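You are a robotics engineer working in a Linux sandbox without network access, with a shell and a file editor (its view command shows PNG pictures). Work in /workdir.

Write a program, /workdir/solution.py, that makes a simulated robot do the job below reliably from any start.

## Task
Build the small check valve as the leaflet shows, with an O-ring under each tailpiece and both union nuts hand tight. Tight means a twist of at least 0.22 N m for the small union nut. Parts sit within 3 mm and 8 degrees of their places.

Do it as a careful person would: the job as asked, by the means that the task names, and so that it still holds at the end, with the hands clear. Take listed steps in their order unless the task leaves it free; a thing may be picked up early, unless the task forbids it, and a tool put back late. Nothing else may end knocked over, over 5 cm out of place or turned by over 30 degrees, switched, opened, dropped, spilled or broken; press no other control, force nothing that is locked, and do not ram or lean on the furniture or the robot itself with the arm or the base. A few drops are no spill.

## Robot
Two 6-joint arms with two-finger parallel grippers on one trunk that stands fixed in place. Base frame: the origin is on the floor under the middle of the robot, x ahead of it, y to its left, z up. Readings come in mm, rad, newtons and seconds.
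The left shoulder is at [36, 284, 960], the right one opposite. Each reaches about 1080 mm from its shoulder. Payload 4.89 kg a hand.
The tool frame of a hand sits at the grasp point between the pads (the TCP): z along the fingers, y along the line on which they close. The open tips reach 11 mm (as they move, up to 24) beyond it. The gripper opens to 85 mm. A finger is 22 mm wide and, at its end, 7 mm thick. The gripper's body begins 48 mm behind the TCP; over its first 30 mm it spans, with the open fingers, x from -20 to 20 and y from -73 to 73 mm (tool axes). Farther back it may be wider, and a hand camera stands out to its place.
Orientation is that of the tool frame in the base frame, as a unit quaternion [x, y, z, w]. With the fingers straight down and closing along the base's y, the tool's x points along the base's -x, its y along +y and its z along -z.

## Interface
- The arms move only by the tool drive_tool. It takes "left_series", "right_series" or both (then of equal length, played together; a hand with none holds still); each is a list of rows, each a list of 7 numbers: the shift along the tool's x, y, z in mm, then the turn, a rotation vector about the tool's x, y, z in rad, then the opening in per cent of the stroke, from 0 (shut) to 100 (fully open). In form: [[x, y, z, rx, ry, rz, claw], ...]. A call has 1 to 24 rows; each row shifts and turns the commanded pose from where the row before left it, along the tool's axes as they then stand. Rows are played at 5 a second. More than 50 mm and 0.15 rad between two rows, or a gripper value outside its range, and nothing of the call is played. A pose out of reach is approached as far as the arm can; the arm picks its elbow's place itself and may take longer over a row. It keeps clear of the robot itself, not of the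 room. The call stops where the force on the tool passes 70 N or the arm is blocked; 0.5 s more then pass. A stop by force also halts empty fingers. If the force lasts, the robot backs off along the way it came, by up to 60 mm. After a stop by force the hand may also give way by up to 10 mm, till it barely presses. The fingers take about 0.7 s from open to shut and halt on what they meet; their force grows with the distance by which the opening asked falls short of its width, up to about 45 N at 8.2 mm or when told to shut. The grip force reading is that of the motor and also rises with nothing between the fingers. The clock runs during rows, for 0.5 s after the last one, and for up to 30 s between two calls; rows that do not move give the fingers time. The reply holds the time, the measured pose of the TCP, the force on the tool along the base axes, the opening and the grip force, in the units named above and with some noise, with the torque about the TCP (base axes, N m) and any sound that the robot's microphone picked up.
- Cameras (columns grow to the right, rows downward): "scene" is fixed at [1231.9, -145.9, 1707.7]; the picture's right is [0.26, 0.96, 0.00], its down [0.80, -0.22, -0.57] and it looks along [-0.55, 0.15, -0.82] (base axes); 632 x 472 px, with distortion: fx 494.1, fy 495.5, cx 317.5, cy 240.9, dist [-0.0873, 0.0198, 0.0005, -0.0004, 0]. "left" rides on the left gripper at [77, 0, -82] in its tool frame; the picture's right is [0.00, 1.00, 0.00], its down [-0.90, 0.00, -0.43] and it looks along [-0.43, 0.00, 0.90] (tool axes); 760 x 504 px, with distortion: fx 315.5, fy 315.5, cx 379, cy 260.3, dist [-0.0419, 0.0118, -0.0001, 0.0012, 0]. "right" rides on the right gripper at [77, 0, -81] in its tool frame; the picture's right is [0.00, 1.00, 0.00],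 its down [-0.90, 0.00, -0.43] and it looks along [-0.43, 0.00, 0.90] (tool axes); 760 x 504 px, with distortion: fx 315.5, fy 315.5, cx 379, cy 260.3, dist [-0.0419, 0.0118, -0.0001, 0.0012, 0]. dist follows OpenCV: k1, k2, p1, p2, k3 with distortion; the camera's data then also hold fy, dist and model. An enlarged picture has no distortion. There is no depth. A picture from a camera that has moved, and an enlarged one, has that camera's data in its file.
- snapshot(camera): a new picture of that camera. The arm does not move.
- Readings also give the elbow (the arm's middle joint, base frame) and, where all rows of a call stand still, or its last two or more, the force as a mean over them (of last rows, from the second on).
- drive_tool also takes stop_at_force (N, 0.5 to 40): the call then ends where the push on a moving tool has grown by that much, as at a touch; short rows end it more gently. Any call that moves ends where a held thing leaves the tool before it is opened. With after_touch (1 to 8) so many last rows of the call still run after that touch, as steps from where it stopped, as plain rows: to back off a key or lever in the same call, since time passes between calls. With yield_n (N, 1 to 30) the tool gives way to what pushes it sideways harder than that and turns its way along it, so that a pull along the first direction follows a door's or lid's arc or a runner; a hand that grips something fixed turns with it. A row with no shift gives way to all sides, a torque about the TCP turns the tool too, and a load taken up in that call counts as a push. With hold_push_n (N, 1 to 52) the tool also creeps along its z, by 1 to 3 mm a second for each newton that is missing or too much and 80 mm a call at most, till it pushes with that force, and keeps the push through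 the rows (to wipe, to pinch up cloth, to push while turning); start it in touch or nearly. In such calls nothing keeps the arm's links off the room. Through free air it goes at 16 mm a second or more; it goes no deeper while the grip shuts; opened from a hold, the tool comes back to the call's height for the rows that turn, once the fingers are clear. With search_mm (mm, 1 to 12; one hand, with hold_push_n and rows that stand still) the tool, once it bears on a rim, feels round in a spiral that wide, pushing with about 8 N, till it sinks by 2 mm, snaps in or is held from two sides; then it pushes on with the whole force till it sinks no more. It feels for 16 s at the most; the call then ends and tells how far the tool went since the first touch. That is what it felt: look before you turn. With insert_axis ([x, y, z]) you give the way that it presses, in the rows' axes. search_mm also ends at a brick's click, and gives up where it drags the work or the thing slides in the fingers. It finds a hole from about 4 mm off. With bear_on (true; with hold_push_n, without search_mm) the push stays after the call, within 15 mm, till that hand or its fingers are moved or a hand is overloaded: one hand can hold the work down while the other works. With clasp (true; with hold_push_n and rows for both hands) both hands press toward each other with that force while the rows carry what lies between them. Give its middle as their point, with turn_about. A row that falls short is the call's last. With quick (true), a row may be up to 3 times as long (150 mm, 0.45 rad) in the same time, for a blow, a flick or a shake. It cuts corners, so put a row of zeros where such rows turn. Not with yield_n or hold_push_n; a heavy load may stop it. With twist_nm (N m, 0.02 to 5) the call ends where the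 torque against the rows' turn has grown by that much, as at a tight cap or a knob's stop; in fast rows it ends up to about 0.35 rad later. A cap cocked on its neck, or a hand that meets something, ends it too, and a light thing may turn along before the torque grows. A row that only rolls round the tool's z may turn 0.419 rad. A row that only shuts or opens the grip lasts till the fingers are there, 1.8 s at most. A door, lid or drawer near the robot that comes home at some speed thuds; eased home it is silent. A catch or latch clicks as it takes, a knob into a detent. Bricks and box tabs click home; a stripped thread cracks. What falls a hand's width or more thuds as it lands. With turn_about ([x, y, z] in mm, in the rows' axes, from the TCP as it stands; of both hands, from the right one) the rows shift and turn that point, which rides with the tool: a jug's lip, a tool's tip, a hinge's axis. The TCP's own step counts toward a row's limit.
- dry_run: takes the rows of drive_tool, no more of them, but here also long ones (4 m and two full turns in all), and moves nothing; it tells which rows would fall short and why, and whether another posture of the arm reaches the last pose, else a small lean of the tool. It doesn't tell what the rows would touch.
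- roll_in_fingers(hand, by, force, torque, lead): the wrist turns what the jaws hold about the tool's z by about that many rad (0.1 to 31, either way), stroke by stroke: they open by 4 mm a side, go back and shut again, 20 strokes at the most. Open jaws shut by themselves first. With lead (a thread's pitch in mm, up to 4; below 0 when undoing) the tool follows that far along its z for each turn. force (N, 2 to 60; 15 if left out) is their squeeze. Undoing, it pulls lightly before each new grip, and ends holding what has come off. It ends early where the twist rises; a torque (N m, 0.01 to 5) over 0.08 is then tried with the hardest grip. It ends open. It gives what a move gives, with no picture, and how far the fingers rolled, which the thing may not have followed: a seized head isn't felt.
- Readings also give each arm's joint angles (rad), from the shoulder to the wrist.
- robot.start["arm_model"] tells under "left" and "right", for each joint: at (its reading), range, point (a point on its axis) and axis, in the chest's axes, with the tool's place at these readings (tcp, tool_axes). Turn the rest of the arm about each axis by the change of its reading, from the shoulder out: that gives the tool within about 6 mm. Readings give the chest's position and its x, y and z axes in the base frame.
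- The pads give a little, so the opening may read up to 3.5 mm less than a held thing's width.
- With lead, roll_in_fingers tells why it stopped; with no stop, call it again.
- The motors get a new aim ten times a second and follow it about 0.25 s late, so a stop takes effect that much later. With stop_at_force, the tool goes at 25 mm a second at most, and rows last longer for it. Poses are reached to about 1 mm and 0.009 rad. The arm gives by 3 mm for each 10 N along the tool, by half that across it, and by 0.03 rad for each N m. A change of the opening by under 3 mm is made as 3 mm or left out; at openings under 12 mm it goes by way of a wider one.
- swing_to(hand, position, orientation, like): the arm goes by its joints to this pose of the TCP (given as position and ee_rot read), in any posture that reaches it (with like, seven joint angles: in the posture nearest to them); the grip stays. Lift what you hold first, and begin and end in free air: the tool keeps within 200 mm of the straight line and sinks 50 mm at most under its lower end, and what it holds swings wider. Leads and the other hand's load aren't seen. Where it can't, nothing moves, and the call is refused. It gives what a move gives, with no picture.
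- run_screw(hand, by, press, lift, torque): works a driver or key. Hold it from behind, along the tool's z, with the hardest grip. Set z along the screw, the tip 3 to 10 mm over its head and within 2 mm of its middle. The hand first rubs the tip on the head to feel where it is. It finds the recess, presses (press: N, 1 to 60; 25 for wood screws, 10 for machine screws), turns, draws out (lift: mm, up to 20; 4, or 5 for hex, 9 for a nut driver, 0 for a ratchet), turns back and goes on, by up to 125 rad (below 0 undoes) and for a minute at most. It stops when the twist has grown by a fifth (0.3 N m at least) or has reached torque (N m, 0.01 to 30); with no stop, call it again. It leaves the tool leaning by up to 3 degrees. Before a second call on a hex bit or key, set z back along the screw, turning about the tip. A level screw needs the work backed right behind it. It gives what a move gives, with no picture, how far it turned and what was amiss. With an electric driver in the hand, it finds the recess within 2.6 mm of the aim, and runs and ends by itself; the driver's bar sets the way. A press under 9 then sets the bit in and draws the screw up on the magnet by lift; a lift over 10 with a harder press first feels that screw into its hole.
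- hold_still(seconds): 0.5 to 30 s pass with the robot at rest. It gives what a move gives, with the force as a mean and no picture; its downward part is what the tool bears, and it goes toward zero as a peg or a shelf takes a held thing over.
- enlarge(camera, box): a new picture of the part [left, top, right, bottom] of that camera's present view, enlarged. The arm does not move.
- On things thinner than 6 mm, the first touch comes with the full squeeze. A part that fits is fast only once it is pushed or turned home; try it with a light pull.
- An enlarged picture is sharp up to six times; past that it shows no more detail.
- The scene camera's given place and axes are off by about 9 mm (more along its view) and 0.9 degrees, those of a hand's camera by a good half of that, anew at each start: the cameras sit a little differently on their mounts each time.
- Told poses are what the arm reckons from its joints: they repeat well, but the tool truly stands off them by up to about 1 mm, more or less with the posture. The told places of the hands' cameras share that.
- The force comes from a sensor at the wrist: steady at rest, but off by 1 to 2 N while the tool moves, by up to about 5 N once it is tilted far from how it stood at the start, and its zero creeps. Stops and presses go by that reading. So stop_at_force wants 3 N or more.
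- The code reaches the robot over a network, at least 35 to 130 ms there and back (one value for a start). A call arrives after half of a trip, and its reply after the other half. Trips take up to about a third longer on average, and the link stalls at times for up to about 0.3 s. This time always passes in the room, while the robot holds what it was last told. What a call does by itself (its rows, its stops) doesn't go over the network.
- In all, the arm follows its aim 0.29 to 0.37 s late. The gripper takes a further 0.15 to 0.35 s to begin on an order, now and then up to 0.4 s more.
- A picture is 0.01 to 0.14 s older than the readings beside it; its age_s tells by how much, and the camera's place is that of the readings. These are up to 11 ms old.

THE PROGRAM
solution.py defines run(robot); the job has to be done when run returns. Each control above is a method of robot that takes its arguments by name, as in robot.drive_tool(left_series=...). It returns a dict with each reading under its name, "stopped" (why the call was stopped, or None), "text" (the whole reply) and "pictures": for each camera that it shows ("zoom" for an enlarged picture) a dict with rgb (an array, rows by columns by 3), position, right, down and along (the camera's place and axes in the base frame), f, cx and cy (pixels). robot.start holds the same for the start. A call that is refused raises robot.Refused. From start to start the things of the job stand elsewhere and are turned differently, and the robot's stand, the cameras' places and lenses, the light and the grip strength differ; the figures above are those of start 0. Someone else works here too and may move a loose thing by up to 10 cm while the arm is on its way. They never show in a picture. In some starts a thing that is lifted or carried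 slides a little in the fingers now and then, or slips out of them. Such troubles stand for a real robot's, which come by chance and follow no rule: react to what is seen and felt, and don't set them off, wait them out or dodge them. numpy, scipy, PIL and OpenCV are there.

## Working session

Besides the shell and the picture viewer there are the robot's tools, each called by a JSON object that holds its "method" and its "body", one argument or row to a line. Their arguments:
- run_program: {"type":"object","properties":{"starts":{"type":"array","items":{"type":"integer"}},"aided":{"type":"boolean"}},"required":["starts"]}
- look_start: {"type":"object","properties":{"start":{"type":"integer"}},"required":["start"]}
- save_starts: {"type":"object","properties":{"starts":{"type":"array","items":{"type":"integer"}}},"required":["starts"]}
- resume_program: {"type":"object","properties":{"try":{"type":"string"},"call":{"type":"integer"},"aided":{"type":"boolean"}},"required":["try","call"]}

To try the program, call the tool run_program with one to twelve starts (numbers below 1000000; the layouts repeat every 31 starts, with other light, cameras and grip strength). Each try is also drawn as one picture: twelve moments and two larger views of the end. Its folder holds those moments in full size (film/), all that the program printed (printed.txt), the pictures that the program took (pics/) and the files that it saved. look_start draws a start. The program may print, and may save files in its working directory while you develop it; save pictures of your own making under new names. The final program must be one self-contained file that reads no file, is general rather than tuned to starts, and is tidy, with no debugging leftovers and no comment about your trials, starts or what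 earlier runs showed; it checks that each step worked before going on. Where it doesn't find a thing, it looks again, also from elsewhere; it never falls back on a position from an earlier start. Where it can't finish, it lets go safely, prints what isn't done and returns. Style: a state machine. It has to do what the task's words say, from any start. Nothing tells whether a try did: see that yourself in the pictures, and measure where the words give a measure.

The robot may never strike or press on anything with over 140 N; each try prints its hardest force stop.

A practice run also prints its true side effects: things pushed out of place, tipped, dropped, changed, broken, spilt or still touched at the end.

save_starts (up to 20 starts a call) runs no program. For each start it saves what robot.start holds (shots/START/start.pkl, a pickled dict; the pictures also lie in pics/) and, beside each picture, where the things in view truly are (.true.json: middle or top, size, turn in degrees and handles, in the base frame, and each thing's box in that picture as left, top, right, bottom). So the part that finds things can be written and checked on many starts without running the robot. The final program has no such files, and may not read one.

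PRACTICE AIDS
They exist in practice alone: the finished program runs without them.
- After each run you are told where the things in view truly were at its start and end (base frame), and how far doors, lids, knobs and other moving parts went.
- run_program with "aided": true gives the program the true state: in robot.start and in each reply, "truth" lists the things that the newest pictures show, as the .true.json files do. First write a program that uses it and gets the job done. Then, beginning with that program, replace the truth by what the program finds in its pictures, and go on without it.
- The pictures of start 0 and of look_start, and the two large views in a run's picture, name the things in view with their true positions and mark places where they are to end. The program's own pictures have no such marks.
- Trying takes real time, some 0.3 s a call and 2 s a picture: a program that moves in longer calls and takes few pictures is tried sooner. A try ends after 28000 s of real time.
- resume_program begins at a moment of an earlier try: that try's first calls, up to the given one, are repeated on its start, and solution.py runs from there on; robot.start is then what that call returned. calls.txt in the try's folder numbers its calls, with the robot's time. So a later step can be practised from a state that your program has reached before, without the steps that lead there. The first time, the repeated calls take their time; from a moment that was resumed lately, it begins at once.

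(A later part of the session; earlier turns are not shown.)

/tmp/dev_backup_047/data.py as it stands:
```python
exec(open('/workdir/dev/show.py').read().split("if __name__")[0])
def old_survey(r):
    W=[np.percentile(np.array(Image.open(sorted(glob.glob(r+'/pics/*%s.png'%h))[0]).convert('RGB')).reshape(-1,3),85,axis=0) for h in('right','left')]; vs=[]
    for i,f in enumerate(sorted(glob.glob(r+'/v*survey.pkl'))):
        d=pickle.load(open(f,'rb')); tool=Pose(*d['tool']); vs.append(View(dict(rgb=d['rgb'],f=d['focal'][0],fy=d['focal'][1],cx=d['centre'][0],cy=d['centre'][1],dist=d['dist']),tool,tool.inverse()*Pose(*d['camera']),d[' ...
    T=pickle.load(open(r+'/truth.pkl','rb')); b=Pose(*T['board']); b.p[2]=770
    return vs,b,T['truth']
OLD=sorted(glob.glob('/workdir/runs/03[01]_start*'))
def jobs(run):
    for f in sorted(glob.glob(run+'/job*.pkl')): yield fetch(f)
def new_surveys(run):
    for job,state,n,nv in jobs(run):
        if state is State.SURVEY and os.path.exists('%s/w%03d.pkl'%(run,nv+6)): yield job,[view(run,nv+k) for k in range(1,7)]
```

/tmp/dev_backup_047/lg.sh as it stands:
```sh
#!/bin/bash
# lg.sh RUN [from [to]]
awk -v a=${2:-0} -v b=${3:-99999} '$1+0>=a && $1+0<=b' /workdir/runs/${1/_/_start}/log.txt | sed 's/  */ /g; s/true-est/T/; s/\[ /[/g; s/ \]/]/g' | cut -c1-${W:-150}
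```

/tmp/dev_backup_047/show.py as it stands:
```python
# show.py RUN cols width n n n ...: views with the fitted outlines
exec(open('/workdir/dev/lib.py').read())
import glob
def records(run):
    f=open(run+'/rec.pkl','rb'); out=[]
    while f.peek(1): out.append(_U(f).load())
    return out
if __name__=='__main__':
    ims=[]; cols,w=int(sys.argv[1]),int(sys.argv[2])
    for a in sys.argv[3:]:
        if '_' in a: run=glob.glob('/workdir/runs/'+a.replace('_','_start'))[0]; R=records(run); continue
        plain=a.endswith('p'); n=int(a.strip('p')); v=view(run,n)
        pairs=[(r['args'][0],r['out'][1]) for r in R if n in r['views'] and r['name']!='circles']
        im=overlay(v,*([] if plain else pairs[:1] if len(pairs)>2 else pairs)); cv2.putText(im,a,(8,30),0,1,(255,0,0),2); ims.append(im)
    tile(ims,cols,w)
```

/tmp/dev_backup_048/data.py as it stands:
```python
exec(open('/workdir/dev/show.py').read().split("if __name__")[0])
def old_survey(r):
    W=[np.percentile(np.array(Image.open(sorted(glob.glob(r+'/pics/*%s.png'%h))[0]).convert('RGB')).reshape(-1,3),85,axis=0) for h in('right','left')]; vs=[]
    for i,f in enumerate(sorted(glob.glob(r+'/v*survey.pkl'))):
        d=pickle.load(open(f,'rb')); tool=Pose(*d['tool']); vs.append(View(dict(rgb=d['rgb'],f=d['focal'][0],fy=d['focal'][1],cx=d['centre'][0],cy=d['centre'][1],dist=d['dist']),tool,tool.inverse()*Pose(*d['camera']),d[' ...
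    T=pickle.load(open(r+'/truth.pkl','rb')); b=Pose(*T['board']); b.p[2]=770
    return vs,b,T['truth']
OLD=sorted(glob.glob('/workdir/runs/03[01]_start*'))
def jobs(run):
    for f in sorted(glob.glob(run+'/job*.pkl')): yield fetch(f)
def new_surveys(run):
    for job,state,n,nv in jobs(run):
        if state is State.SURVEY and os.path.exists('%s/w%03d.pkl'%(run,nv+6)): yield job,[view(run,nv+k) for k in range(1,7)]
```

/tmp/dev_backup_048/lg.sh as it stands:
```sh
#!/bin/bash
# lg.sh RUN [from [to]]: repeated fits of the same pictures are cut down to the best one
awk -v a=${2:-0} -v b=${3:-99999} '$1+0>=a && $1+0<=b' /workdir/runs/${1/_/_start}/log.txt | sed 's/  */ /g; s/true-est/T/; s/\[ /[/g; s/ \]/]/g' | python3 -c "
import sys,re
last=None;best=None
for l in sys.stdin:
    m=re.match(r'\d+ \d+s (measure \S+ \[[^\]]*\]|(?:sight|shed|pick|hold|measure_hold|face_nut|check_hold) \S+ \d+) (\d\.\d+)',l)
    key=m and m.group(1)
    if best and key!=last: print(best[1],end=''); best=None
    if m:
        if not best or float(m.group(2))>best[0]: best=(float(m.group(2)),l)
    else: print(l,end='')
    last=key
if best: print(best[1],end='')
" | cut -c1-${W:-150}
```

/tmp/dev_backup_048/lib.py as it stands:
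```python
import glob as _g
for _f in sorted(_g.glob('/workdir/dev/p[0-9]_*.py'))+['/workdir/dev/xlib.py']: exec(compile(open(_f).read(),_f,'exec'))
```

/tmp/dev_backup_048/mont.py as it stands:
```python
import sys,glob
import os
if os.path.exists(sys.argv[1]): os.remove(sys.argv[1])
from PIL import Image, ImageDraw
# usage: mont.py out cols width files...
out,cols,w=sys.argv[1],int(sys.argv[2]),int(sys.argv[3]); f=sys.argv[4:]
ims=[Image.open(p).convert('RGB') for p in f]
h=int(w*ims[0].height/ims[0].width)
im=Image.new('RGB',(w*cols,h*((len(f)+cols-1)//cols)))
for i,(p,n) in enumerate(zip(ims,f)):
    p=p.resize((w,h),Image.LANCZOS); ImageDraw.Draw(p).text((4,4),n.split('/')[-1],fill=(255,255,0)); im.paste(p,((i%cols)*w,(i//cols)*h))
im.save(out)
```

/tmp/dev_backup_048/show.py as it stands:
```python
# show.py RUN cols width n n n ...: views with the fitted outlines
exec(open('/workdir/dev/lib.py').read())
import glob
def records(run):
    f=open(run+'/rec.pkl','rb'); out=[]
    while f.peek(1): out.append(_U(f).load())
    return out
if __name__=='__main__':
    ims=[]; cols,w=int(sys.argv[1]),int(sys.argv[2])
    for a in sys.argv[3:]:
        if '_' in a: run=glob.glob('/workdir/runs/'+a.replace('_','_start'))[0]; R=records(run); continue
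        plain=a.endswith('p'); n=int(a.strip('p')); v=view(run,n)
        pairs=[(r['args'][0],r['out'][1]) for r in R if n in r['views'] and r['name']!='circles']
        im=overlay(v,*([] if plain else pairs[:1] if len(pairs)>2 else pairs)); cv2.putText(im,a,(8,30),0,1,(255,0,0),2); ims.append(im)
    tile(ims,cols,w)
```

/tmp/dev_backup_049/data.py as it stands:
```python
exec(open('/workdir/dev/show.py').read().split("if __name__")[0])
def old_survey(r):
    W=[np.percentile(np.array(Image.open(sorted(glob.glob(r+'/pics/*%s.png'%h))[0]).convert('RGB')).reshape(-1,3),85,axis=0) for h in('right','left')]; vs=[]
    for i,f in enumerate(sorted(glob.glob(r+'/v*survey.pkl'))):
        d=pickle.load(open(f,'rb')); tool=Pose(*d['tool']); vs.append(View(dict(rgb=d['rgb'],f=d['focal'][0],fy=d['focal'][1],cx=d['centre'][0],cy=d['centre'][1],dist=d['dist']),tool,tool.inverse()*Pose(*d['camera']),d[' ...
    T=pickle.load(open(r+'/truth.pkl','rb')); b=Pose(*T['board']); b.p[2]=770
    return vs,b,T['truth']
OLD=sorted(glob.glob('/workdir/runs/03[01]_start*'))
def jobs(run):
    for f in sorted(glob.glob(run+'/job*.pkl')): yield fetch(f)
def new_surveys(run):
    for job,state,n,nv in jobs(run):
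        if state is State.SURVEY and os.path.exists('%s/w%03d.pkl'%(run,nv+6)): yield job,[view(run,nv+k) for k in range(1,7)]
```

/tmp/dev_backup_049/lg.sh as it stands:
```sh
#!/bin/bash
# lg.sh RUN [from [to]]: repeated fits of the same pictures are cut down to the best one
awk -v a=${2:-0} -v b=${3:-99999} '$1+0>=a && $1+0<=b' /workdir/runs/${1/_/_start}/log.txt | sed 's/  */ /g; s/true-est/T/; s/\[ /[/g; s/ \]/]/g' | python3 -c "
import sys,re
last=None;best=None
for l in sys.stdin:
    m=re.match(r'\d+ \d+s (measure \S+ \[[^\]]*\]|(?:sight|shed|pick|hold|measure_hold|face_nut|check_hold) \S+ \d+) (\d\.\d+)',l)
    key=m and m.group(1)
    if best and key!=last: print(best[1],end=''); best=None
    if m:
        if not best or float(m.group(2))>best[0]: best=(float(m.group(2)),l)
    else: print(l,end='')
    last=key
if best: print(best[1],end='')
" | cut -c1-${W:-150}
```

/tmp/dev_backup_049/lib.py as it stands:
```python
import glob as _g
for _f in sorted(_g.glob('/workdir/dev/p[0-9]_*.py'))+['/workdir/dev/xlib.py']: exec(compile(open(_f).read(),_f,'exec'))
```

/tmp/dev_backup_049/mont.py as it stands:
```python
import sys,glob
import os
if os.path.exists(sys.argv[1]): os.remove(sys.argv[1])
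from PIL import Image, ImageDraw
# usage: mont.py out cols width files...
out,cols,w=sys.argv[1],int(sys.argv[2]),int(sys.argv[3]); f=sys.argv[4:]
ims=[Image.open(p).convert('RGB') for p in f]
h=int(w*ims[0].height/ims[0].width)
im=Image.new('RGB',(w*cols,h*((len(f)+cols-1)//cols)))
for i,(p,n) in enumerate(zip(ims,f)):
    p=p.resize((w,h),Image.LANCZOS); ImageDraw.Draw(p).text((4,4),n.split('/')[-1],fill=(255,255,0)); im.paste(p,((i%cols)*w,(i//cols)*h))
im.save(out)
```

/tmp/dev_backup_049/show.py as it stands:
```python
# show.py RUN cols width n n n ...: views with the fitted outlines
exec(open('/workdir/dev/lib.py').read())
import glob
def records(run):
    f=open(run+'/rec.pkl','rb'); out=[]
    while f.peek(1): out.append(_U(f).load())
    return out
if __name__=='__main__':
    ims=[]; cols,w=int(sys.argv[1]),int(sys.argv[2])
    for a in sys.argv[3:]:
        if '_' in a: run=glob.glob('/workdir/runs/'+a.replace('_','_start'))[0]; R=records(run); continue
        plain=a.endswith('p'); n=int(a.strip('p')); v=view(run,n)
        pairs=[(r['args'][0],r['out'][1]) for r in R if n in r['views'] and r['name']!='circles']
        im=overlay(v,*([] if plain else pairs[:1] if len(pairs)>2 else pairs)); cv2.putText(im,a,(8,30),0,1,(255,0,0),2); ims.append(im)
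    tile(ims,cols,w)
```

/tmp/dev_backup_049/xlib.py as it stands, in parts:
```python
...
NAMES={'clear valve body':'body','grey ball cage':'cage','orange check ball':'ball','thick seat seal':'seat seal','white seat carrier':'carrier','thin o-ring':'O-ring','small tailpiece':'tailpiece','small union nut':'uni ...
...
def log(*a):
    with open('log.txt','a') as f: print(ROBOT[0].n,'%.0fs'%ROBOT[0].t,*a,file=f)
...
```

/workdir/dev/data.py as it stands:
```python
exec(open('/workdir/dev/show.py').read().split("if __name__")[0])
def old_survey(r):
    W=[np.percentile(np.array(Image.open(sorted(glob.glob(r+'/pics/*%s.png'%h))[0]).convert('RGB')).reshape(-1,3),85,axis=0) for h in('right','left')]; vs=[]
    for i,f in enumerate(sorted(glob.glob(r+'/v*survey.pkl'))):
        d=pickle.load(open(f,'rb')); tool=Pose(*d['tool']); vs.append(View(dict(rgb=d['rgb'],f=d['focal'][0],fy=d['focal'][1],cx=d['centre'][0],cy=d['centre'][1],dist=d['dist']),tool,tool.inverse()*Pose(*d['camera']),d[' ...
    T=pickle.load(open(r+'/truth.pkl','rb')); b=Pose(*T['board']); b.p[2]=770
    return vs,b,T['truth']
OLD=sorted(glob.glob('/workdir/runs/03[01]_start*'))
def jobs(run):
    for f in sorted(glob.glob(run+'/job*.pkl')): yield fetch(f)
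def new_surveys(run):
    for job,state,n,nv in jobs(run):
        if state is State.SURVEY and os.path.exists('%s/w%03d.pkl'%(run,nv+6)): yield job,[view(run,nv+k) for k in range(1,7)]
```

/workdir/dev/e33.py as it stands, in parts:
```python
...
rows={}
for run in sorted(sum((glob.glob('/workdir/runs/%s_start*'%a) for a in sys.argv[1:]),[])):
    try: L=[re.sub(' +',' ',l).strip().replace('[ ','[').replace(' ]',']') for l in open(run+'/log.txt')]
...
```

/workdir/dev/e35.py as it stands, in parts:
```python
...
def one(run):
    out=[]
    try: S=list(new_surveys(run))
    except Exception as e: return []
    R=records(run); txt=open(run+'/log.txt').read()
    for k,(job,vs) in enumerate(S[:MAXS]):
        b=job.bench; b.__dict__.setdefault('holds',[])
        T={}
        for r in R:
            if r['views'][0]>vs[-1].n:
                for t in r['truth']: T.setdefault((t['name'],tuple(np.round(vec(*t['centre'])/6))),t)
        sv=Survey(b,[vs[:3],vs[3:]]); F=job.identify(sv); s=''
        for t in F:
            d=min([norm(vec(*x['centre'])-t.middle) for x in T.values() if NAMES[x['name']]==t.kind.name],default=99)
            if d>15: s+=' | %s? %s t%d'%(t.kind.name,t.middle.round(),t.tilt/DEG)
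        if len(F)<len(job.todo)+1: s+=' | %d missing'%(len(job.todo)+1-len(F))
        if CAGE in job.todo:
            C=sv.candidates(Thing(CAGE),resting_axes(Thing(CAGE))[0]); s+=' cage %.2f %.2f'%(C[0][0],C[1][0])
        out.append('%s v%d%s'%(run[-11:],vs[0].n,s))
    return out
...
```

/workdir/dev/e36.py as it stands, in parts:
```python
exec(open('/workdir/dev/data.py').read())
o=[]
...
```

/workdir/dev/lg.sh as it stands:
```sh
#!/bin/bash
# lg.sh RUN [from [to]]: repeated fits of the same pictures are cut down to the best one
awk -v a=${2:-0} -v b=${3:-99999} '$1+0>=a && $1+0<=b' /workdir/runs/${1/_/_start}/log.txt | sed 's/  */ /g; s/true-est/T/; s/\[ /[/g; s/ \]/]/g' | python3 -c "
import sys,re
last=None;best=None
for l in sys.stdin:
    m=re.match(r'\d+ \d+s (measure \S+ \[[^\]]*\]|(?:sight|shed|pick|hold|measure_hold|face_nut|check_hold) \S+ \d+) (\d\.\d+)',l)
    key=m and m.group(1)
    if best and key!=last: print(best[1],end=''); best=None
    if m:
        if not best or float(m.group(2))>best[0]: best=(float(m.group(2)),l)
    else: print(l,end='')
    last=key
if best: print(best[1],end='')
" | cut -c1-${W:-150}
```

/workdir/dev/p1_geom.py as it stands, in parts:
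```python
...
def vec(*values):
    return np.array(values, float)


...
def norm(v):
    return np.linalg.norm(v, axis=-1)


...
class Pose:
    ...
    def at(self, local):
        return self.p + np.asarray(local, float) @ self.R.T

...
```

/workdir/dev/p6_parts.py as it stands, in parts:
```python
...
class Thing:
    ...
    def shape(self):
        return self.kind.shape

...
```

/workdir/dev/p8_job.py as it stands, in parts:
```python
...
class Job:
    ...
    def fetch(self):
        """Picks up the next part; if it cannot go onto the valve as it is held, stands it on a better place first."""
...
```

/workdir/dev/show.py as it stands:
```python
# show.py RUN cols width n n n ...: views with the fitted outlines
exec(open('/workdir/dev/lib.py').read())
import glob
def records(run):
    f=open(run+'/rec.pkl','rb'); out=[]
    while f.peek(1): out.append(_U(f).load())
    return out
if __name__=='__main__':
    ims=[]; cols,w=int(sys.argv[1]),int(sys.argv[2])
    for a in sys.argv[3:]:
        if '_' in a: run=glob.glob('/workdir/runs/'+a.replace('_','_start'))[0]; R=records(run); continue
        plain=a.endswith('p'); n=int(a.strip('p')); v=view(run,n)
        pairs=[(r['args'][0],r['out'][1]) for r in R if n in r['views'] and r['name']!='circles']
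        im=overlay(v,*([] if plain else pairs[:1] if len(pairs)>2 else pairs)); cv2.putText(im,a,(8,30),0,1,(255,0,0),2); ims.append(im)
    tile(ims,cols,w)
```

{"method": "run_program", "body": {
  "starts": [199,200,201,202,203,204,205,206,207,208,209,210],
  "aided": true
}}

```text
start 199: the program ran to its end; ended at 1370 s after 749 calls; force stops 0; side effects: none; picture: runs/050_start199/film.png
truly, at the start (base frame, mm): clear valve body middle [641.0, 77.0, 823.0], turned -103.0 degrees; grey ball cage middle [760.0, 62.0, 795.0], turned 85.0 degrees; orange check ball middle [558.0, 54.0, 781.0], turned 114.0 degrees; thick seat seal middle [745.0, -10.0, 781.0], turned 0.0 degrees; small tailpiece middle [660.0, -61.0, 782.0], turned -88.0 degrees; small tailpiece middle [479.0, 100.0, 783.0], turned 105.0 degrees; white seat carrier middle [640.0, 156.0, 773.0], turned -17.0 degrees; thin o-ring middle [415.0, 85.0, 780.0], turned 0.0 degrees; small union nut middle [742.0, 123.0, 782.0], turned 85.0 degrees; thin o-ring middle [415.0, 0.0, 780.0], turned 0.0 degrees; small union nut middle [924.0, -50.0, 779.0], turned -37.0 degrees; valve leaflet middle [476.0, 479.0, 893.0], turned 0.0 degrees; clear check valve middle [500.0, 274.0, 791.0], turned 66.0 degrees; outlet union nut middle [556.0, 249.0, 791.0], turned 66.0 degrees; outlet tailpiece middle [573.0, 241.0, 791.0], turned -114.0 degrees; inlet union nut middle [445.0, 298.0, 791.0], turned -114.0 degrees
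truly, at the end (base frame, mm): clear valve body middle [656.0, 49.0, 851.0], turned 101.0 degrees; small tailpiece middle [648.0, 49.0, 917.0], turned 28.0 degrees; small tailpiece middle [657.0, 49.0, 785.0], turned -22.0 degrees; small union nut middle [656.0, 49.0, 800.0], turned 8.0 degrees; thin o-ring middle [656.0, 49.0, 902.0], turned 113.0 degrees; small union nut middle [879.0, 12.0, 782.0], turned -37.0 degrees; valve leaflet middle [476.0, 479.0, 893.0], turned 0.0 degrees
truly, parts that move: desk sign back leaf turns from -20 (shut) to 0 (open) degrees: 0 at the start, 0 to 0 on the way, 0 at the end
nut tight at 0.52 N m
insert: the right arm was stopped: stopped in row 14 (right hand): the held thing left the tool; the commanded pose is now the measured one
stand: no body is at [655.  49. 849.]
stand: no body is at [654.  49. 849.]
stand: no body is at [545. 253. 839.]
stand: no body is at [587. 228. 839.]
survey: the valve's body is not in sight
survey: the valve's body is not in sight
not done: fitting the union nut, standing the valve on the board

start 200: the program ran to its end; ended at 1228 s after 738 calls; force stops 0; side effects: none; picture: runs/050_start200/film.png
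truly, at the start (base frame, mm): clear valve body middle [734.0, -34.0, 823.0], turned -79.0 degrees; grey ball cage middle [805.0, 22.0, 795.0], turned 123.0 degrees; orange check ball middle [661.0, -58.0, 783.0], turned -130.0 degrees; thick seat seal middle [795.0, -110.0, 781.0], turned 0.0 degrees; small tailpiece middle [527.0, -90.0, 783.0], turned -164.0 degrees; small tailpiece middle [849.0, -149.0, 783.0], turned 167.0 degrees; white seat carrier middle [727.0, 30.0, 783.0], turned 161.0 degrees; thin o-ring middle [465.0, -15.0, 780.0], turned 0.0 degrees; small union nut middle [870.0, -15.0, 782.0], turned 0.0 degrees; thin o-ring middle [465.0, -100.0, 780.0], turned 0.0 degrees; small union nut middle [962.0, -39.0, 782.0], turned 42.0 degrees; valve leaflet middle [517.0, 396.0, 893.0], turned -1.0 degrees; red desk sign middle [779.0, 296.0, 807.0], turned -16.0 degrees; desk sign back leaf middle [785.0, 315.0, 807.0], turned to 0.0 degrees (shut -20.0, open 0.0); outlet union nut middle [606.0, 149.0, 791.0], turned 66.0 degrees; clear check valve middle [550.0, 174.0, 791.0], turned 66.0 degrees
truly, at the end (base frame, mm): clear valve body middle [701.0, -60.0, 851.0], turned -63.0 degrees; small tailpiece middle [702.0, -59.0, 785.0], turned -103.0 degrees; small tailpiece middle [702.0, -60.0, 917.0], turned -96.0 degrees; white seat carrier middle [701.0, -60.0, 889.0], turned -40.0 degrees; small union nut middle [701.0, -60.0, 901.0], turned 159.0 degrees; thin o-ring middle [701.0, -60.0, 800.0], turned -29.0 degrees; small union nut middle [701.0, -60.0, 800.0], turned -126.0 degrees; valve leaflet middle [517.0, 396.0, 893.0], turned -1.0 degrees
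truly, parts that move: desk sign back leaf turns from -20 (shut) to 0 (open) degrees: 0 at the start, 0 to 0 on the way, 0 at the end
nut tight at 0.39 N m
insert: the left arm was stopped: stopped in row 4 (left hand): the held thing left the tool; the commanded pose is now the measured one
nut tight at 0.64 N m

start 201: the program ran to its end; ended at 1404 s after 769 calls; force stops 0; side effects: cv ring b on the floor; picture: runs/050_start201/film.png
truly, at the start (base frame, mm): clear valve body middle [714.0, 22.0, 823.0], turned -88.0 degrees; grey ball cage middle [858.0, 80.0, 795.0], turned -172.0 degrees; orange check ball middle [584.0, -34.0, 781.0], turned 176.0 degrees; thick seat seal middle [795.0, -10.0, 781.0], turned 0.0 degrees; small tailpiece middle [646.0, -52.0, 784.0], turned -54.0 degrees; small tailpiece middle [765.0, -68.0, 780.0], turned 72.0 degrees; white seat carrier middle [593.0, 19.0, 783.0], turned -169.0 degrees; thin o-ring middle [465.0, 85.0, 780.0], turned 0.0 degrees; small union nut middle [749.0, 150.0, 778.0], turned -83.0 degrees; thin o-ring middle [465.0, 0.0, 780.0], turned 0.0 degrees; small union nut middle [994.0, -24.0, 779.0], turned -45.0 degrees; outlet tailpiece middle [623.0, 241.0, 791.0], turned -114.0 degrees; outlet union nut middle [606.0, 249.0, 791.0], turned 66.0 degrees; clear check valve middle [550.0, 274.0, 791.0], turned 66.0 degrees; red desk sign middle [779.0, 396.0, 807.0], turned -16.0 degrees; inlet union nut middle [495.0, 298.0, 791.0], turned -114.0 degrees
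truly, at the end (base frame, mm): clear valve body middle [701.0, 39.0, 851.0], turned 75.0 degrees; grey ball cage middle [701.0, 40.0, 855.0], turned -106.0 degrees; small tailpiece middle [701.0, 40.0, 785.0], turned 177.0 degrees; small tailpiece middle [765.0, -68.0, 780.0], turned 71.0 degrees; small union nut middle [749.0, 150.0, 778.0], turned -83.0 degrees; small union nut middle [701.0, 39.0, 800.0], turned 93.0 degrees; valve leaflet middle [522.0, 529.0, 893.0], turned 1.0 degrees
truly, parts that move: desk sign back leaf turns from -20 (shut) to 0 (open) degrees: 0 at the start, 0 to 0 on the way, 0 at the end
insert: the left arm was stopped: stopped in row 13 (left hand): the held thing left the tool; the commanded pose is now the measured one
fetch: the right arm was stopped: stopped in row 24 (right hand): the held thing left the tool; the commanded pose is now the measured one
nut tight at 0.41 N m
fetch: no O-ring is in sight
fetch: no O-ring is in sight
fetch: no O-ring is in sight
fetch: no O-ring is in sight
fetch: no O-ring is in sight
fetch: no O-ring is in sight
fetch: no O-ring is in sight
not done: fitting the O-ring, fitting the tailpiece, fitting the union nut, standing the valve on the board

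start 202: the program ran to its end; ended at 1359 s after 757 calls; force stops 0; side effects: none; picture: runs/050_start202/film.png
truly, at the start (base frame, mm): clear valve body middle [737.0, 250.0, 785.0], turned 176.0 degrees; grey ball cage middle [881.0, -16.0, 795.0], turned -22.0 degrees; orange check ball middle [705.0, 55.0, 783.0], turned -163.0 degrees; thick seat seal middle [795.0, -10.0, 781.0], turned 0.0 degrees; small tailpiece middle [660.0, -40.0, 785.0], turned 13.0 degrees; small tailpiece middle [543.0, 129.0, 783.0], turned -41.0 degrees; white seat carrier middle [722.0, -32.0, 785.0], turned -26.0 degrees; thin o-ring middle [465.0, 85.0, 780.0], turned 0.0 degrees; small union nut middle [870.0, 85.0, 782.0], turned 0.0 degrees; thin o-ring middle [465.0, 0.0, 780.0], turned 0.0 degrees; small union nut middle [1014.0, -5.0, 772.0], turned 14.0 degrees; red desk sign middle [779.0, 396.0, 807.0], turned -16.0 degrees; desk sign back leaf middle [785.0, 415.0, 807.0], turned to 0.0 degrees (shut -20.0, open 0.0); outlet tailpiece middle [623.0, 241.0, 791.0], turned -114.0 degrees; outlet union nut middle [606.0, 249.0, 791.0], turned 66.0 degrees; valve leaflet middle [520.0, 510.0, 893.0], turned 0.0 degrees
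truly, at the end (base frame, mm): clear valve body middle [702.0, 39.0, 851.0], turned -176.0 degrees; small tailpiece middle [702.0, 40.0, 917.0], turned 121.0 degrees; white seat carrier middle [702.0, 39.0, 889.0], turned -83.0 degrees; small union nut middle [702.0, 39.0, 901.0], turned -92.0 degrees; small union nut middle [702.0, 39.0, 800.0], turned 108.0 degrees; valve leaflet middle [520.0, 510.0, 893.0], turned 0.0 degrees
truly, parts that move: desk sign back leaf turns from -20 (shut) to 0 (open) degrees: 0 at the start, 0 to 0 on the way, 0 at the end
fetch: the union nut is no longer at [870.  85. 783.]
nut tight at 0.35 N m
nut tight at 0.39 N m

start 203: the program ran to its end; ended at 1737 s after 934 calls; force stops 0; side effects: none; picture: runs/050_start203/film.png
truly, at the start (base frame, mm): clear valve body middle [796.0, 81.0, 785.0], turned 117.0 degrees; grey ball cage middle [777.0, -176.0, 795.0], turned -92.0 degrees; orange check ball middle [624.0, -82.0, 783.0], turned 29.0 degrees; thick seat seal middle [696.0, -145.0, 781.0], turned -45.0 degrees; small tailpiece middle [582.0, 104.0, 783.0], turned -45.0 degrees; small tailpiece middle [518.0, 40.0, 783.0], turned -45.0 degrees; white seat carrier middle [655.0, 133.0, 773.0], turned -104.0 degrees; thin o-ring middle [530.0, 156.0, 780.0], turned -45.0 degrees; small union nut middle [740.0, -77.0, 783.0], turned -134.0 degrees; thin o-ring middle [470.0, 95.0, 780.0], turned -45.0 degrees; small union nut middle [892.0, -259.0, 772.0], turned -134.0 degrees; inlet tailpiece middle [695.0, 303.0, 791.0], turned 21.0 degrees; plywood valve board middle [665.0, -42.0, 769.0], turned -45.0 degrees; inlet union nut middle [702.0, 286.0, 791.0], turned -159.0 degrees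; clear check valve middle [724.0, 229.0, 791.0], turned 21.0 degrees
truly, at the end (base frame, mm): clear valve body middle [666.0, -43.0, 851.0], turned -119.0 degrees; small tailpiece middle [666.0, -42.0, 785.0], turned 5.0 degrees; small tailpiece middle [666.0, -42.0, 917.0], turned 96.0 degrees; white seat carrier middle [666.0, -43.0, 889.0], turned 59.0 degrees; small union nut middle [666.0, -43.0, 901.0], turned -137.0 degrees; small union nut middle [666.0, -43.0, 800.0], turned -68.0 degrees
truly, parts that move: desk sign back leaf turns from -20 (shut) to 0 (open) degrees: 0 at the start, 0 to 0 on the way, 0 at the end
nut tight at 0.39 N m
fetch: the tailpiece is no longer at [582. 104. 783.]
tighten: the left arm was stopped: stopped in row 24 (left hand): the held thing left the tool; the commanded pose is now the measured one
stand: no body is at [631.  17. 849.]
stand: no body is at [631.  18. 849.]
stand: no body is at [743. 181. 839.]
survey: the valve's body is not in sight
survey: the valve's body is not in sight
nut tight at 0.42 N m

start 204: the program ran to its end; ended at 1150 s after 689 calls; force stops 0; side effects: none; picture: runs/050_start204/film.png
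truly, at the start (base frame, mm): clear valve body middle [677.0, -118.0, 823.0], turned -30.0 degrees; grey ball cage middle [870.0, -75.0, 795.0], turned -26.0 degrees; orange check ball middle [677.0, -2.0, 783.0], turned -9.0 degrees; thick seat seal middle [795.0, -110.0, 781.0], turned 0.0 degrees; small tailpiece middle [538.0, -15.0, 783.0], turned 0.0 degrees; small tailpiece middle [538.0, -105.0, 783.0], turned 0.0 degrees; white seat carrier middle [705.0, 53.0, 773.0], turned -134.0 degrees; thin o-ring middle [465.0, -15.0, 780.0], turned 0.0 degrees; small union nut middle [872.0, -4.0, 782.0], turned -160.0 degrees; thin o-ring middle [465.0, -100.0, 780.0], turned 0.0 degrees; small union nut middle [1003.0, -114.0, 777.0], turned -130.0 degrees; clear check valve middle [550.0, 174.0, 791.0], turned 66.0 degrees; outlet union nut middle [606.0, 149.0, 791.0], turned 66.0 degrees; outlet tailpiece middle [623.0, 141.0, 791.0], turned -114.0 degrees; valve leaflet middle [544.0, 432.0, 893.0], turned 0.0 degrees; inlet union nut middle [495.0, 198.0, 791.0], turned -114.0 degrees
truly, at the end (base frame, mm): clear valve body middle [701.0, -59.0, 851.0], turned -36.0 degrees; grey ball cage middle [702.0, -58.0, 846.0], turned -101.0 degrees; orange check ball middle [702.0, -58.0, 857.0], turned -55.0 degrees; thick seat seal middle [702.0, -59.0, 873.0], turned -62.0 degrees; small tailpiece middle [702.0, -58.0, 785.0], turned 63.0 degrees; small tailpiece middle [702.0, -58.0, 917.0], turned -69.0 degrees; white seat carrier middle [701.0, -59.0, 889.0], turned 153.0 degrees; small union nut middle [701.0, -59.0, 901.0], turned -39.0 degrees; small union nut middle [701.0, -59.0, 800.0], turned -39.0 degrees; valve leaflet middle [544.0, 432.0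, 893.0], turned 0.0 degrees
nut tight at 0.40 N m
nut tight at 0.36 N m

start 205: the program ran to its end; ended at 1741 s after 965 calls; force stops 0; side effects: none; picture: runs/050_start205/film.png
truly, at the start (base frame, mm): clear valve body middle [715.0, 111.0, 785.0], turned -12.0 degrees; grey ball cage middle [743.0, -67.0, 796.0], turned -35.0 degrees; orange check ball middle [643.0, -113.0, 783.0], turned -3.0 degrees; thick seat seal middle [795.0, -110.0, 781.0], turned 0.0 degrees; small tailpiece middle [538.0, -15.0, 783.0], turned 0.0 degrees; small tailpiece middle [719.0, -164.0, 781.0], turned -137.0 degrees; white seat carrier middle [733.0, 30.0, 783.0], turned -131.0 degrees; thin o-ring middle [465.0, -15.0, 780.0], turned 0.0 degrees; small union nut middle [870.0, -15.0, 782.0], turned 0.0 degrees; thin o-ring middle [465.0, -100.0, 780.0], turned 0.0 degrees; small union nut middle [1006.0, -44.0, 777.0], turned -31.0 degrees; valve leaflet middle [517.0, 361.0, 893.0], turned 1.0 degrees; clear check valve middle [550.0, 174.0, 791.0], turned 66.0 degrees; inlet union nut middle [494.0, 198.0, 791.0], turned -114.0 degrees; inlet tailpiece middle [478.0, 206.0, 791.0], turned 66.0 degrees; outlet union nut middle [606.0, 149.0, 791.0], turned 66.0 degrees
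truly, at the end (base frame, mm): clear valve body middle [698.0, -60.0, 851.0], turned 152.0 degrees; small tailpiece middle [698.0, -59.0, 917.0], turned -32.0 degrees; small tailpiece middle [698.0, -59.0, 785.0], turned -177.0 degrees; white seat carrier middle [698.0, -60.0, 889.0], turned -131.0 degrees; small union nut middle [698.0, -60.0, 901.0], turned -12.0 degrees; small union nut middle [698.0, -60.0, 800.0], turned -170.0 degrees
truly, parts that move: desk sign back leaf turns from -20 (shut) to 0 (open) degrees: 0 at the start, 0 to 0 on the way, 0 at the end
nut tight at 0.38 N m
tighten: the nut is not between the fingers
tighten: the nut is not between the fingers
screw: the nut is not between the fingers
nut tight at 0.55 N m

start 206: the program ran to its end; ended at 1416 s after 847 calls; force stops 0; side effects: none; picture: runs/050_start206/film.png
truly, at the start (base frame, mm): clear valve body middle [774.0, -54.0, 823.0], turned -167.0 degrees; grey ball cage middle [933.0, -153.0, 795.0], turned -158.0 degrees; orange check ball middle [730.0, -116.0, 783.0], turned -126.0 degrees; thick seat seal middle [845.0, -160.0, 781.0], turned 0.0 degrees; small tailpiece middle [707.0, -215.0, 780.0], turned -131.0 degrees; small tailpiece middle [583.0, -81.0, 783.0], turned -126.0 degrees; white seat carrier middle [678.0, -58.0, 784.0], turned 96.0 degrees; thin o-ring middle [515.0, -65.0, 780.0], turned 0.0 degrees; small union nut middle [920.0, -65.0, 782.0], turned 0.0 degrees; thin o-ring middle [515.0, -150.0, 780.0], turned 0.0 degrees; small union nut middle [1064.0, -195.0, 772.0], turned 6.0 degrees; clear check valve middle [600.0, 124.0, 791.0], turned 66.0 degrees; inlet union nut middle [545.0, 148.0, 791.0],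 turned -114.0 degrees; outlet union nut middle [656.0, 99.0, 791.0], turned 66.0 degrees; inlet tailpiece middle [528.0, 156.0, 791.0], turned 66.0 degrees; outlet tailpiece middle [673.0, 91.0, 791.0], turned -114.0 degrees
truly, at the end (base frame, mm): clear valve body middle [721.0, -70.0, 851.0], turned -161.0 degrees; small tailpiece middle [721.0, -69.0, 785.0], turned -116.0 degrees; small tailpiece middle [721.0, -69.0, 917.0], turned -5.0 degrees; white seat carrier middle [721.0, -70.0, 889.0], turned -167.0 degrees; small union nut middle [721.0, -70.0, 901.0], turned 150.0 degrees; small union nut middle [721.0, -70.0, 800.0], turned -135.0 degrees
truly, parts that move: desk sign back leaf turns from -20 (shut) to 0 (open) degrees: 0 at the start, 0 to 0 on the way, 0 at the end
fetch: the cage does not sit properly in the fingers
insert: the right arm was stopped: stopped in row 14 (right hand): the held thing left the tool; the commanded pose is now the measured one
nut tight at 0.35 N m
nut tight at 0.39 N m

start 207: the program ran to its end; ended at 1294 s after 763 calls; force stops 0; side effects: none; picture: runs/050_start207/film.png
truly, at the start (base frame, mm): clear valve body middle [735.0, -75.0, 823.0], turned 110.0 degrees; grey ball cage middle [874.0, -49.0, 795.0], turned -57.0 degrees; orange check ball middle [807.0, 11.0, 783.0], turned -100.0 degrees; thick seat seal middle [895.0, -110.0, 781.0], turned 0.0 degrees; small tailpiece middle [634.0, 20.0, 783.0], turned 23.0 degrees; small tailpiece middle [880.0, -167.0, 780.0], turned -12.0 degrees; white seat carrier middle [803.0, -60.0, 785.0], turned 173.0 degrees; thin o-ring middle [565.0, -15.0, 780.0], turned 0.0 degrees; small union nut middle [970.0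, -15.0, 782.0], turned 0.0 degrees; thin o-ring middle [565.0, -100.0, 780.0], turned 0.0 degrees; small union nut middle [994.0, -110.0, 782.0], turned 146.0 degrees; valve leaflet middle [618.0, 410.0, 893.0], turned -1.0 degrees; inlet union nut middle [595.0, 198.0, 791.0], turned -114.0 degrees; inlet tailpiece middle [578.0, 206.0, 791.0], turned 66.0 degrees; clear check valve middle [650.0, 174.0, 791.0], turned 66.0 degrees; outlet union nut middle [706.0, 149.0, 791.0], turned 66.0 degrees
truly, at the end (base frame, mm): clear valve body middle [771.0, -20.0, 851.0], turned 142.0 degrees; small tailpiece middle [772.0, -19.0, 917.0], turned 119.0 degrees; small tailpiece middle [772.0, -19.0, 785.0], turned 140.0 degrees; white seat carrier middle [771.0, -20.0, 889.0], turned -113.0 degrees; small union nut middle [771.0, -20.0, 901.0], turned -180.0 degrees; small union nut middle [771.0, -20.0, 800.0], turned -48.0 degrees; valve leaflet middle [618.0, 410.0, 893.0], turned -1.0 degrees
truly, parts that move: desk sign back leaf turns from -20 (shut) to 0 (open) degrees: 0 at the start, 0 to 0 on the way, 0 at the end
fetch: the tailpiece is no longer at [634.  20. 785.]
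nut tight at 0.34 N m
nut tight at 0.34 N m

start 208: the program ran to its end; ended at 1411 s after 785 calls; force stops 0; side effects: cv tail a on the floor; picture: runs/050_start208/film.png
truly, at the start (base frame, mm): clear valve body middle [570.0, 103.0, 823.0], turned -13.0 degrees; grey ball cage middle [763.0, 64.0, 795.0], turned 98.0 degrees; orange check ball middle [644.0, -15.0, 783.0], turned -146.0 degrees; thick seat seal middle [745.0, -10.0, 781.0], turned 0.0 degrees; small tailpiece middle [483.0, 55.0, 783.0], turned 79.0 degrees; small tailpiece middle [545.0, -50.0, 783.0], turned -30.0 degrees; white seat carrier middle [562.0, 34.0, 783.0], turned 21.0 degrees; thin o-ring middle [415.0, 85.0, 780.0], turned 0.0 degrees; small union nut middle [726.0, 142.0, 780.0], turned 5.0 degrees; thin o-ring middle [415.0, 0.0, 780.0], turned 0.0 degrees; small union nut middle [840.0, -72.0, 778.0], turned -87.0 degrees; inlet union nut middle [445.0, 298.0, 791.0], turned -114.0 degrees; inlet tailpiece middle [428.0, 306.0, 791.0], turned 66.0 degrees; clear check valve middle [500.0, 274.0, 791.0], turned 66.0 degrees; valve leaflet middle [470.0, 508.0, 893.0], turned 2.0 degrees; outlet union nut middle [556.0, 249.0, 791.0], turned 66.0 degrees
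truly, at the end (base frame, mm): clear valve body middle [649.0, 41.0, 851.0], turned 16.0 degrees; small tailpiece middle [1221.0, -444.0, 19.0], turned -67.0 degrees; small tailpiece middle [650.0, 41.0, 785.0], turned 103.0 degrees; small union nut middle [649.0, 41.0, 800.0], turned 107.0 degrees; thin o-ring middle [649.0, 41.0, 902.0], turned 114.0 degrees; small union nut middle [840.0, -72.0, 778.0], turned -87.0 degrees; valve leaflet middle [470.0, 508.0, 893.0], turned 2.0 degrees
truly, parts that move: desk sign back leaf turns from -20 (shut) to 0 (open) degrees: 0 at the start, 0 to 0 on the way, 0 at the end; gauge needle turns from 0 (shut) to 240 (open) degrees: -0 at the start, -0 to -0 on the way, -0 at the end
nut tight at 0.38 N m
insert: the left arm was stopped: stopped in row 15 (left hand): the held thing left the tool; the commanded pose is now the measured one
fetch: no tailpiece is at [428. -68. 790.]
fetch: no tailpiece is at [428. 272. 780.]
fetch: no tailpiece is at [882. -68. 790.]
fetch: no tailpiece is at [423. 152. 790.]
fetch: no tailpiece is at [961. 343. 780.]
fetch: no tailpiece is at [636. -68. 780.]
not done: fitting the tailpiece, fitting the union nut, standing the valve on the board

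start 209: the program ran to its end; ended at 1197 s after 693 calls; force stops 0; side effects: none; picture: runs/050_start209/film.png
truly, at the start (base frame, mm): clear valve body middle [618.0, -105.0, 822.0], turned -176.0 degrees; grey ball cage middle [752.0, -85.0, 796.0], turned 0.0 degrees; orange check ball middle [698.0, -165.0, 783.0], turned 97.0 degrees; thick seat seal middle [795.0, -160.0, 781.0], turned 0.0 degrees; small tailpiece middle [532.0, -93.0, 783.0], turned -19.0 degrees; small tailpiece middle [453.0, -6.0, 781.0], turned 173.0 degrees; white seat carrier middle [691.0, -23.0, 784.0], turned 137.0 degrees; thin o-ring middle [465.0, -65.0, 780.0], turned 0.0 degrees; small union nut middle [870.0, -65.0, 782.0], turned 0.0 degrees; thin o-ring middle [465.0, -150.0, 780.0], turned 0.0 degrees; small union nut middle [992.0, -177.0, 779.0], turned -71.0 degrees; inlet tailpiece middle [478.0, 156.0, 791.0], turned 66.0 degrees; inlet union nut middle [495.0, 148.0, 791.0], turned -114.0 degrees; plywood valve board middle [700.0, -110.0, 769.0], turned 0.0 degrees; clear check valve middle [550.0, 124.0, 791.0], turned 66.0 degrees; outlet union nut middle [606.0, 99.0, 791.0], turned 66.0 degrees
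truly, at the end (base frame, mm): clear valve body middle [692.0, -111.0, 851.0], turned -177.0 degrees; grey ball cage middle [692.0, -110.0, 846.0], turned -65.0 degrees; orange check ball middle [692.0, -110.0, 857.0], turned -7.0 degrees; thick seat seal middle [692.0, -110.0, 873.0], turned 72.0 degrees; small tailpiece middle [693.0, -110.0, 785.0], turned 81.0 degrees; small tailpiece middle [692.0, -110.0, 917.0], turned 47.0 degrees; white seat carrier middle [692.0, -111.0, 889.0], turned 22.0 degrees; small union nut middle [692.0, -111.0, 901.0], turned 121.0 degrees; small union nut middle [692.0, -111.0, 800.0], turned -86.0 degrees
truly, parts that move: desk sign back leaf turns from -20 (shut) to 0 (open) degrees: 0 at the start, 0 to 0 on the way, 0 at the end
nut tight at 0.57 N m
nut tight at 0.40 N m

start 210: the program ran to its end; ended at 1239 s after 690 calls; force stops 0; side effects: none; picture: runs/050_start210/film.png
truly, at the start (base frame, mm): clear valve body middle [714.0, 28.0, 823.0], turned -24.0 degrees; grey ball cage middle [740.0, -97.0, 795.0], turned -39.0 degrees; orange check ball middle [644.0, 66.0, 781.0], turned -28.0 degrees; thick seat seal middle [697.0, -145.0, 781.0], turned -45.0 degrees; small tailpiece middle [605.0, 166.0, 780.0], turned 54.0 degrees; small tailpiece middle [481.0, -8.0, 780.0], turned 177.0 degrees; white seat carrier middle [686.0, 103.0, 773.0], turned 155.0 degrees; thin o-ring middle [530.0, 156.0, 780.0], turned -45.0 degrees; small union nut middle [788.0, -165.0, 782.0], turned 100.0 degrees; thin o-ring middle [470.0, 95.0, 780.0], turned -45.0 degrees; small union nut middle [861.0, -301.0, 772.0], turned -48.0 degrees; plywood valve board middle [665.0, -42.0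, 769.0], turned -45.0 degrees; inlet union nut middle [702.0, 286.0, 791.0], turned -159.0 degrees; inlet tailpiece middle [696.0, 303.0, 791.0], turned 21.0 degrees; clear check valve middle [724.0, 228.0, 791.0], turned 21.0 degrees; outlet union nut middle [746.0, 171.0, 791.0], turned 21.0 degrees
truly, at the end (base frame, mm): clear valve body middle [664.0, -43.0, 851.0], turned -60.0 degrees; grey ball cage middle [664.0, -42.0, 846.0], turned 15.0 degrees; thick seat seal middle [664.0, -42.0, 873.0], turned 9.0 degrees; small tailpiece middle [664.0, -42.0, 917.0], turned -53.0 degrees; white seat carrier middle [664.0, -43.0, 889.0], turned 51.0 degrees; small union nut middle [664.0, -43.0, 901.0], turned -150.0 degrees; small union nut middle [664.0, -43.0, 800.0], turned 145.0 degrees
nut tight at 0.36 N m
nut tight at 0.35 N m
```

```bash
cd /workdir; cat > dev/e37.py <<'E'
# where dropped parts were let fall, and where they went
exec(open('/workdir/dev/data.py').read())
import re
for run in sorted(sum((glob.glob('/workdir/runs/%s_start*'%a) for a in sys.argv[1:]),[])):
    L=open(run+'/log.txt').read().split('\n'); R=None
    for l in L:
        if 'PRINT' in l and 'left the tool' in l:
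            n=int(l.split()[0])
            try: job,state,_,nv=fetch('%s/job%04d.pkl'%(run,n))
            except Exception as e: print(run,n,'?'); continue
            arm=next(a for a in job.arms if a.side in l.split('PRINT')[1][:30]); th=arm.held
            if not th: continue
            p=(arm.pose*th.pose).at(th.shape.middle); R=R or records(run)
            before=[r for r in R if r['views'][0]<=nv][-1]['truth']; T=[]
            for r in R:
                if nv<r['views'][0]<nv+40:
                    T=[vec(*t['centre']) for t in r['truth'] if NAMES[t['name']]==th.kind.name and not any(norm(vec(*t['centre'])-b['centre'])<4 for b in before)]
                    if T: break
            e=min(T,key=lambda c:norm((c-p)[:2])) if T else None
            print(run[-12:].lstrip('/').replace('_start',':'),l.split('PRINT ')[1].split(':')[0],th.kind.name,'h %.0f'%(p[2]-770),'to valve %.0f'%norm((p-job.valve.middle)[:2]) if th is not job.valve else '','-> went',('%.0f'%norm((e-p)[:2]),int(e[2])) if T else None)
E
python3 dev/e37.py 04[5-9] 050
```

```text
045:101 stand body h 102  -> went None
045:107 insert tailpiece h 145 to valve 131 -> went ('58', 779)
045:125 insert tailpiece h 165 to valve 42 -> went ('21', 784)
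045:99 insert carrier h 140 to valve 102 -> went ('33', 783)
046:127 stand body h 75  -> went None
046:131 insert O-ring h 116 to valve 4 -> went ('0', 877)
046:134 stand body h 111  -> went ('30', 823)
046:134 insert O-ring h 177 to valve 32 -> went ('42', 772)
046:134 insert O-ring h 114 to valve 5 -> went ('6', 877)
046:135 insert O-ring h 115 to valve 5 -> went ('5', 877)
046:135 insert O-ring h 112 to valve 5 -> went ('34', 786)
046:136 insert O-ring h 116 to valve 5 -> went ('6', 877)
046:138 insert O-ring h 173 to valve 19 -> went ('64', 773)
046:138 insert O-ring h 122 to valve 4 -> went ('50', 773)
046:138 insert O-ring h 116 to valve 4 -> went ('7', 877)
046:158 fetch O-ring h 135 to valve 6 -> went ('3', 911)
046:162 insert O-ring h 179 to valve 19 -> went ('63', 773)
046:165 stand body h 104  -> went ('49', 812)
046:166 insert O-ring h 116 to valve 5 -> went ('7', 877)
047:53 insert carrier h 157 to valve 41 -> went ('18', 785)
047:54 insert O-ring h 188 to valve 27 -> went ('116', 771)
047:57 fetch union nut h 201 to valve 308 -> went None
047:58 fetch carrier h 61 to valve 101 -> went ('21', 785)
048:78 insert carrier h 112 to valve 169 -> went ('4', 785)
048:79 fetch O-ring h 32 to valve 62 -> went ('16', 772)
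048:80 fetch union nut h 198 to valve 317 -> went ('42', 772)
048:80 fetch union nut h 189 to valve 172 -> went ('46', 782)
048:80 fetch union nut h 141 to valve 215 -> went None
048:81 fetch O-ring h 166 to valve 6 -> went ('13', 800)
048:87 insert cage h 154 to valve 106 -> went ('8', 795)
049:187 insert cage h 126 to valve 114 -> went ('3', 795)
049:189 insert O-ring h 127 to valve 1 -> went ('162', 771)
049:193 tighten body h 93  -> went ('55', 979)
049:193 insert O-ring h 179 to valve 58 -> went ('36', 771)
049:193 insert O-ring h 50 to valve 88 -> went ('13', 771)
049:197 insert union nut h 210 to valve 91 -> went ('187', 12)
050:199 insert union nut h 215 to valve 208 -> went ('31', 782)
050:200 insert tailpiece h 121 to valve 162 -> went ('5', 783)
050:201 insert O-ring h 182 to valve 16 -> went ('1373', 1)
050:201 fetch union nut h 44 to valve 151 -> went ('8', 782)
050:203 tighten body h 191  -> went ('3', 850)
050:206 insert union nut h 199 to valve 255 -> went ('27', 782)
050:208 insert tailpiece h 199 to valve 45 -> went ('772', 19)
```

```bash
cd /workdir; grep -h "PRINT" runs/04[3-9]_start*/log.txt runs/050_start*/log.txt | grep "no longer\|no body\|no [a-zA-Z -]* is at" | sed 's/.*PRINT //; s/\[.*//' | sort | uniq -c | sort -rn | head -20; grep -l "insert: no body\|check: no body" runs/04[3-9]_start*/log.txt runs/050_start*/log.txt; cat dev/mv.sh
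```

```text
     13 stand: no body is at 
     11 fetch: no cage is at 
     10 fetch: no union nut is at 
      9 fetch: no tailpiece is at 
      6 fetch: no O-ring is at 
      4 insert: no body is at 
      3 fetch: the carrier is no longer at 
      2 fetch: the tailpiece is no longer at 
      2 fetch: no ball is at 
      1 fetch: the union nut is no longer at 
      1 fetch: the cage is no longer at 
      1 fetch: no carrier is at 
runs/048_start87/log.txt
runs/049_start193/log.txt
#!/bin/bash
# mv.sh run cols width numbers...
d=$(ls -d /workdir/runs/$1); c=$2; w=$3; shift 3; f=""
for n in "$@"; do f="$f $(ls $d/v$(printf %03d $n)_*.jpg)"; done
rm -f /tmp/a.png; python3 /workdir/dev/mont.py /tmp/a.png $c $w $f
```

```bash
cd /workdir; W=190 dev/lg.sh 050_199 | grep -B14 -A12 -m1 "left the tool" | cut -c1-180; W=190 dev/lg.sh 050_203 | grep -B3 -A14 -m1 "left the tool" | cut -c1-180;  W=190 dev/lg.sh 050_203 | grep -A6 "survey n\|survey b" | tail -8
```

```text
527 932s sight TAILPIECE 116 0.77 d(tool) [-0.3 0.4 -0.1] [0.1 0.6] w 34.5 T [-0.3 -0.2 0.] t29
527 932s == INSERT tailpiece
533 944s circles 10.5 [117, 118] 0.91 [648.7 48.9 902.5] d [0.3 -0.2]
535 945s sight TAILPIECE 119 0.73 d(tool) [0. 0.1 -0.1] [0.3 0.5] w 34.5 T [0.1 0.2 0.2] t1
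540 952s feel insert True short [0. 0.7 3.6] at [648.7 49. 935.7] w 34.5
542 956s == CHECK tailpiece
548 964s measure TAILPIECE [120, 121] 0.71 [648.2 49.2 902.2] d [-0.2 0.4 -0.3] [1.1 0.1] T [-0.4 -0.3 1.3] t0
548 964s == FETCH union nut
556 986s measure NUT [122, 123] 0.93 [922.4 -47.9 767.1] d [2. -0.2 -1.5] [10.8 -11.7] T [0.4 0.4 0.4] t16
556 986s grasp right cost 19 lean 15 tilt 8 0.3s
559 993s pick NUT 124 0.93 d(tool) [0.2 0.2 0.1] [-14.4 -0.] w 64.4 T [0.5 0.1 0.4] t16
561 997s feel pick False short [-0.2 -0.4 -0.5] at [923.9 -52.5 791.3] w 64.4
564 1001s sight NUT 125 0.92 d(tool) [0.2 -0.2 0.3] [-14.7 0.2] w 51.5 T [-0.5 -0.2 0.9] t16
564 1001s == INSERT union nut
565 1005s !! stopped in row 14 (right hand): the held thing left the tool; the comm thud
565 1005s PRINT insert: the right arm was stopped: stopped in row 14 (right hand): the held thing left the tool; the commanded pose is now the measured one
565 1005s SETBACK
565 1005s == RECOVER union nut
568 1013s == SURVEY union nut
592 1055s survey n nut [880 13 782] t0 | body [655 49 849] t0
592 1055s == STAND union nut
599 1071s measure FIG [132, 133] 0.32 [656.4 50.4 793.6] d [0. 0.8 -3.6] [-1.9 -0.5] T [1.3 -1. 5.4] t180
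599 1071s PRINT stand: no body is at [655. 49. 849.]
599 1071s SETBACK
599 1071s == RECOVER union nut
602 1080s == SURVEY union nut
623 1115s survey n nut [879 11 782] t0 | body [654 49 849] t0
647 1113s sight NUT 145 0.62 d(tool) [0.2 -0.1 0.2] [-0.2 0.1] w 64.0 T [0.8 -0.5 -0.4] t0
657 1130s sight NUT 146 0.64 d(tool) [0.4 -0.1 0.1] [-0.1 0.] w 64.3 T [0.5 -0.3 0.3] t0
662 1135s == TIGHTEN union nut
665 1144s !! stopped in row 24 (left hand): the held thing left the tool; the comma thud
665 1144s PRINT tighten: the left arm was stopped: stopped in row 24 (left hand): the held thing left the tool; the commanded pose is now the measured one
665 1144s SETBACK
665 1144s == RECOVER union nut
668 1152s == SURVEY union nut
691 1194s survey body [631 17 849] t0 | n nut [674 264 785] t90
691 1194s == STAND union nut
698 1218s measure FIG [153, 154] 0.32 [629. 18.8 796.8] d [-3. 2.9 -0.3] [-1. 1.5] T [2.9 -2.2 1.2] t174
698 1218s PRINT stand: no body is at [631. 17. 849.]
698 1218s SETBACK
698 1218s == RECOVER union nut
701 1226s == SURVEY union nut
723 1263s survey n nut [676 276 785] t90 | body [631 18 849] t0
723 1263s == STAND union nut
730 1287s measure FIG [161, 162] 0.29 [629. 19.1 794.9] d [-3. 1.9 -2.2] [-0.8 1.4] T [2.7 -2.4 3.1] t174
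818 1484s == SURVEY union nut
840 1521s survey n nut [721 149 785] t90 | body [632 19 849] t0
840 1521s == STAND union nut
847 1545s measure FIG [189, 190] 0.42 [631.9 15.6 798.3] d [-2.1 -0.2 1.1] [-2.5 3.1] T [1.3 -0.4 -0.2] t174
847 1545s grasp right cost 59 lean 45 tilt 41 1.0s
850 1552s pick FIG 191 0.46 d(tool) [0.3 0.6 0.2] [40.8 0.] w 64.3 T [1.1 -1. -0.2] t174
852 1558s feel pick False short [-0.2 0.7 -0.3] at [633.3 14.4 854.6] w 64.3
855 1562s sight FIG 192 0.49 d(tool) [0.2 -0.1 -0.4] [41. 0.1] w 48.6 T [1. -0.2 0.2] t174
```

```bash
cd /workdir; python3 dev/show.py 3 500 050_199 132 133 050_203 153 154 189 190
```

```text
(no output)
```

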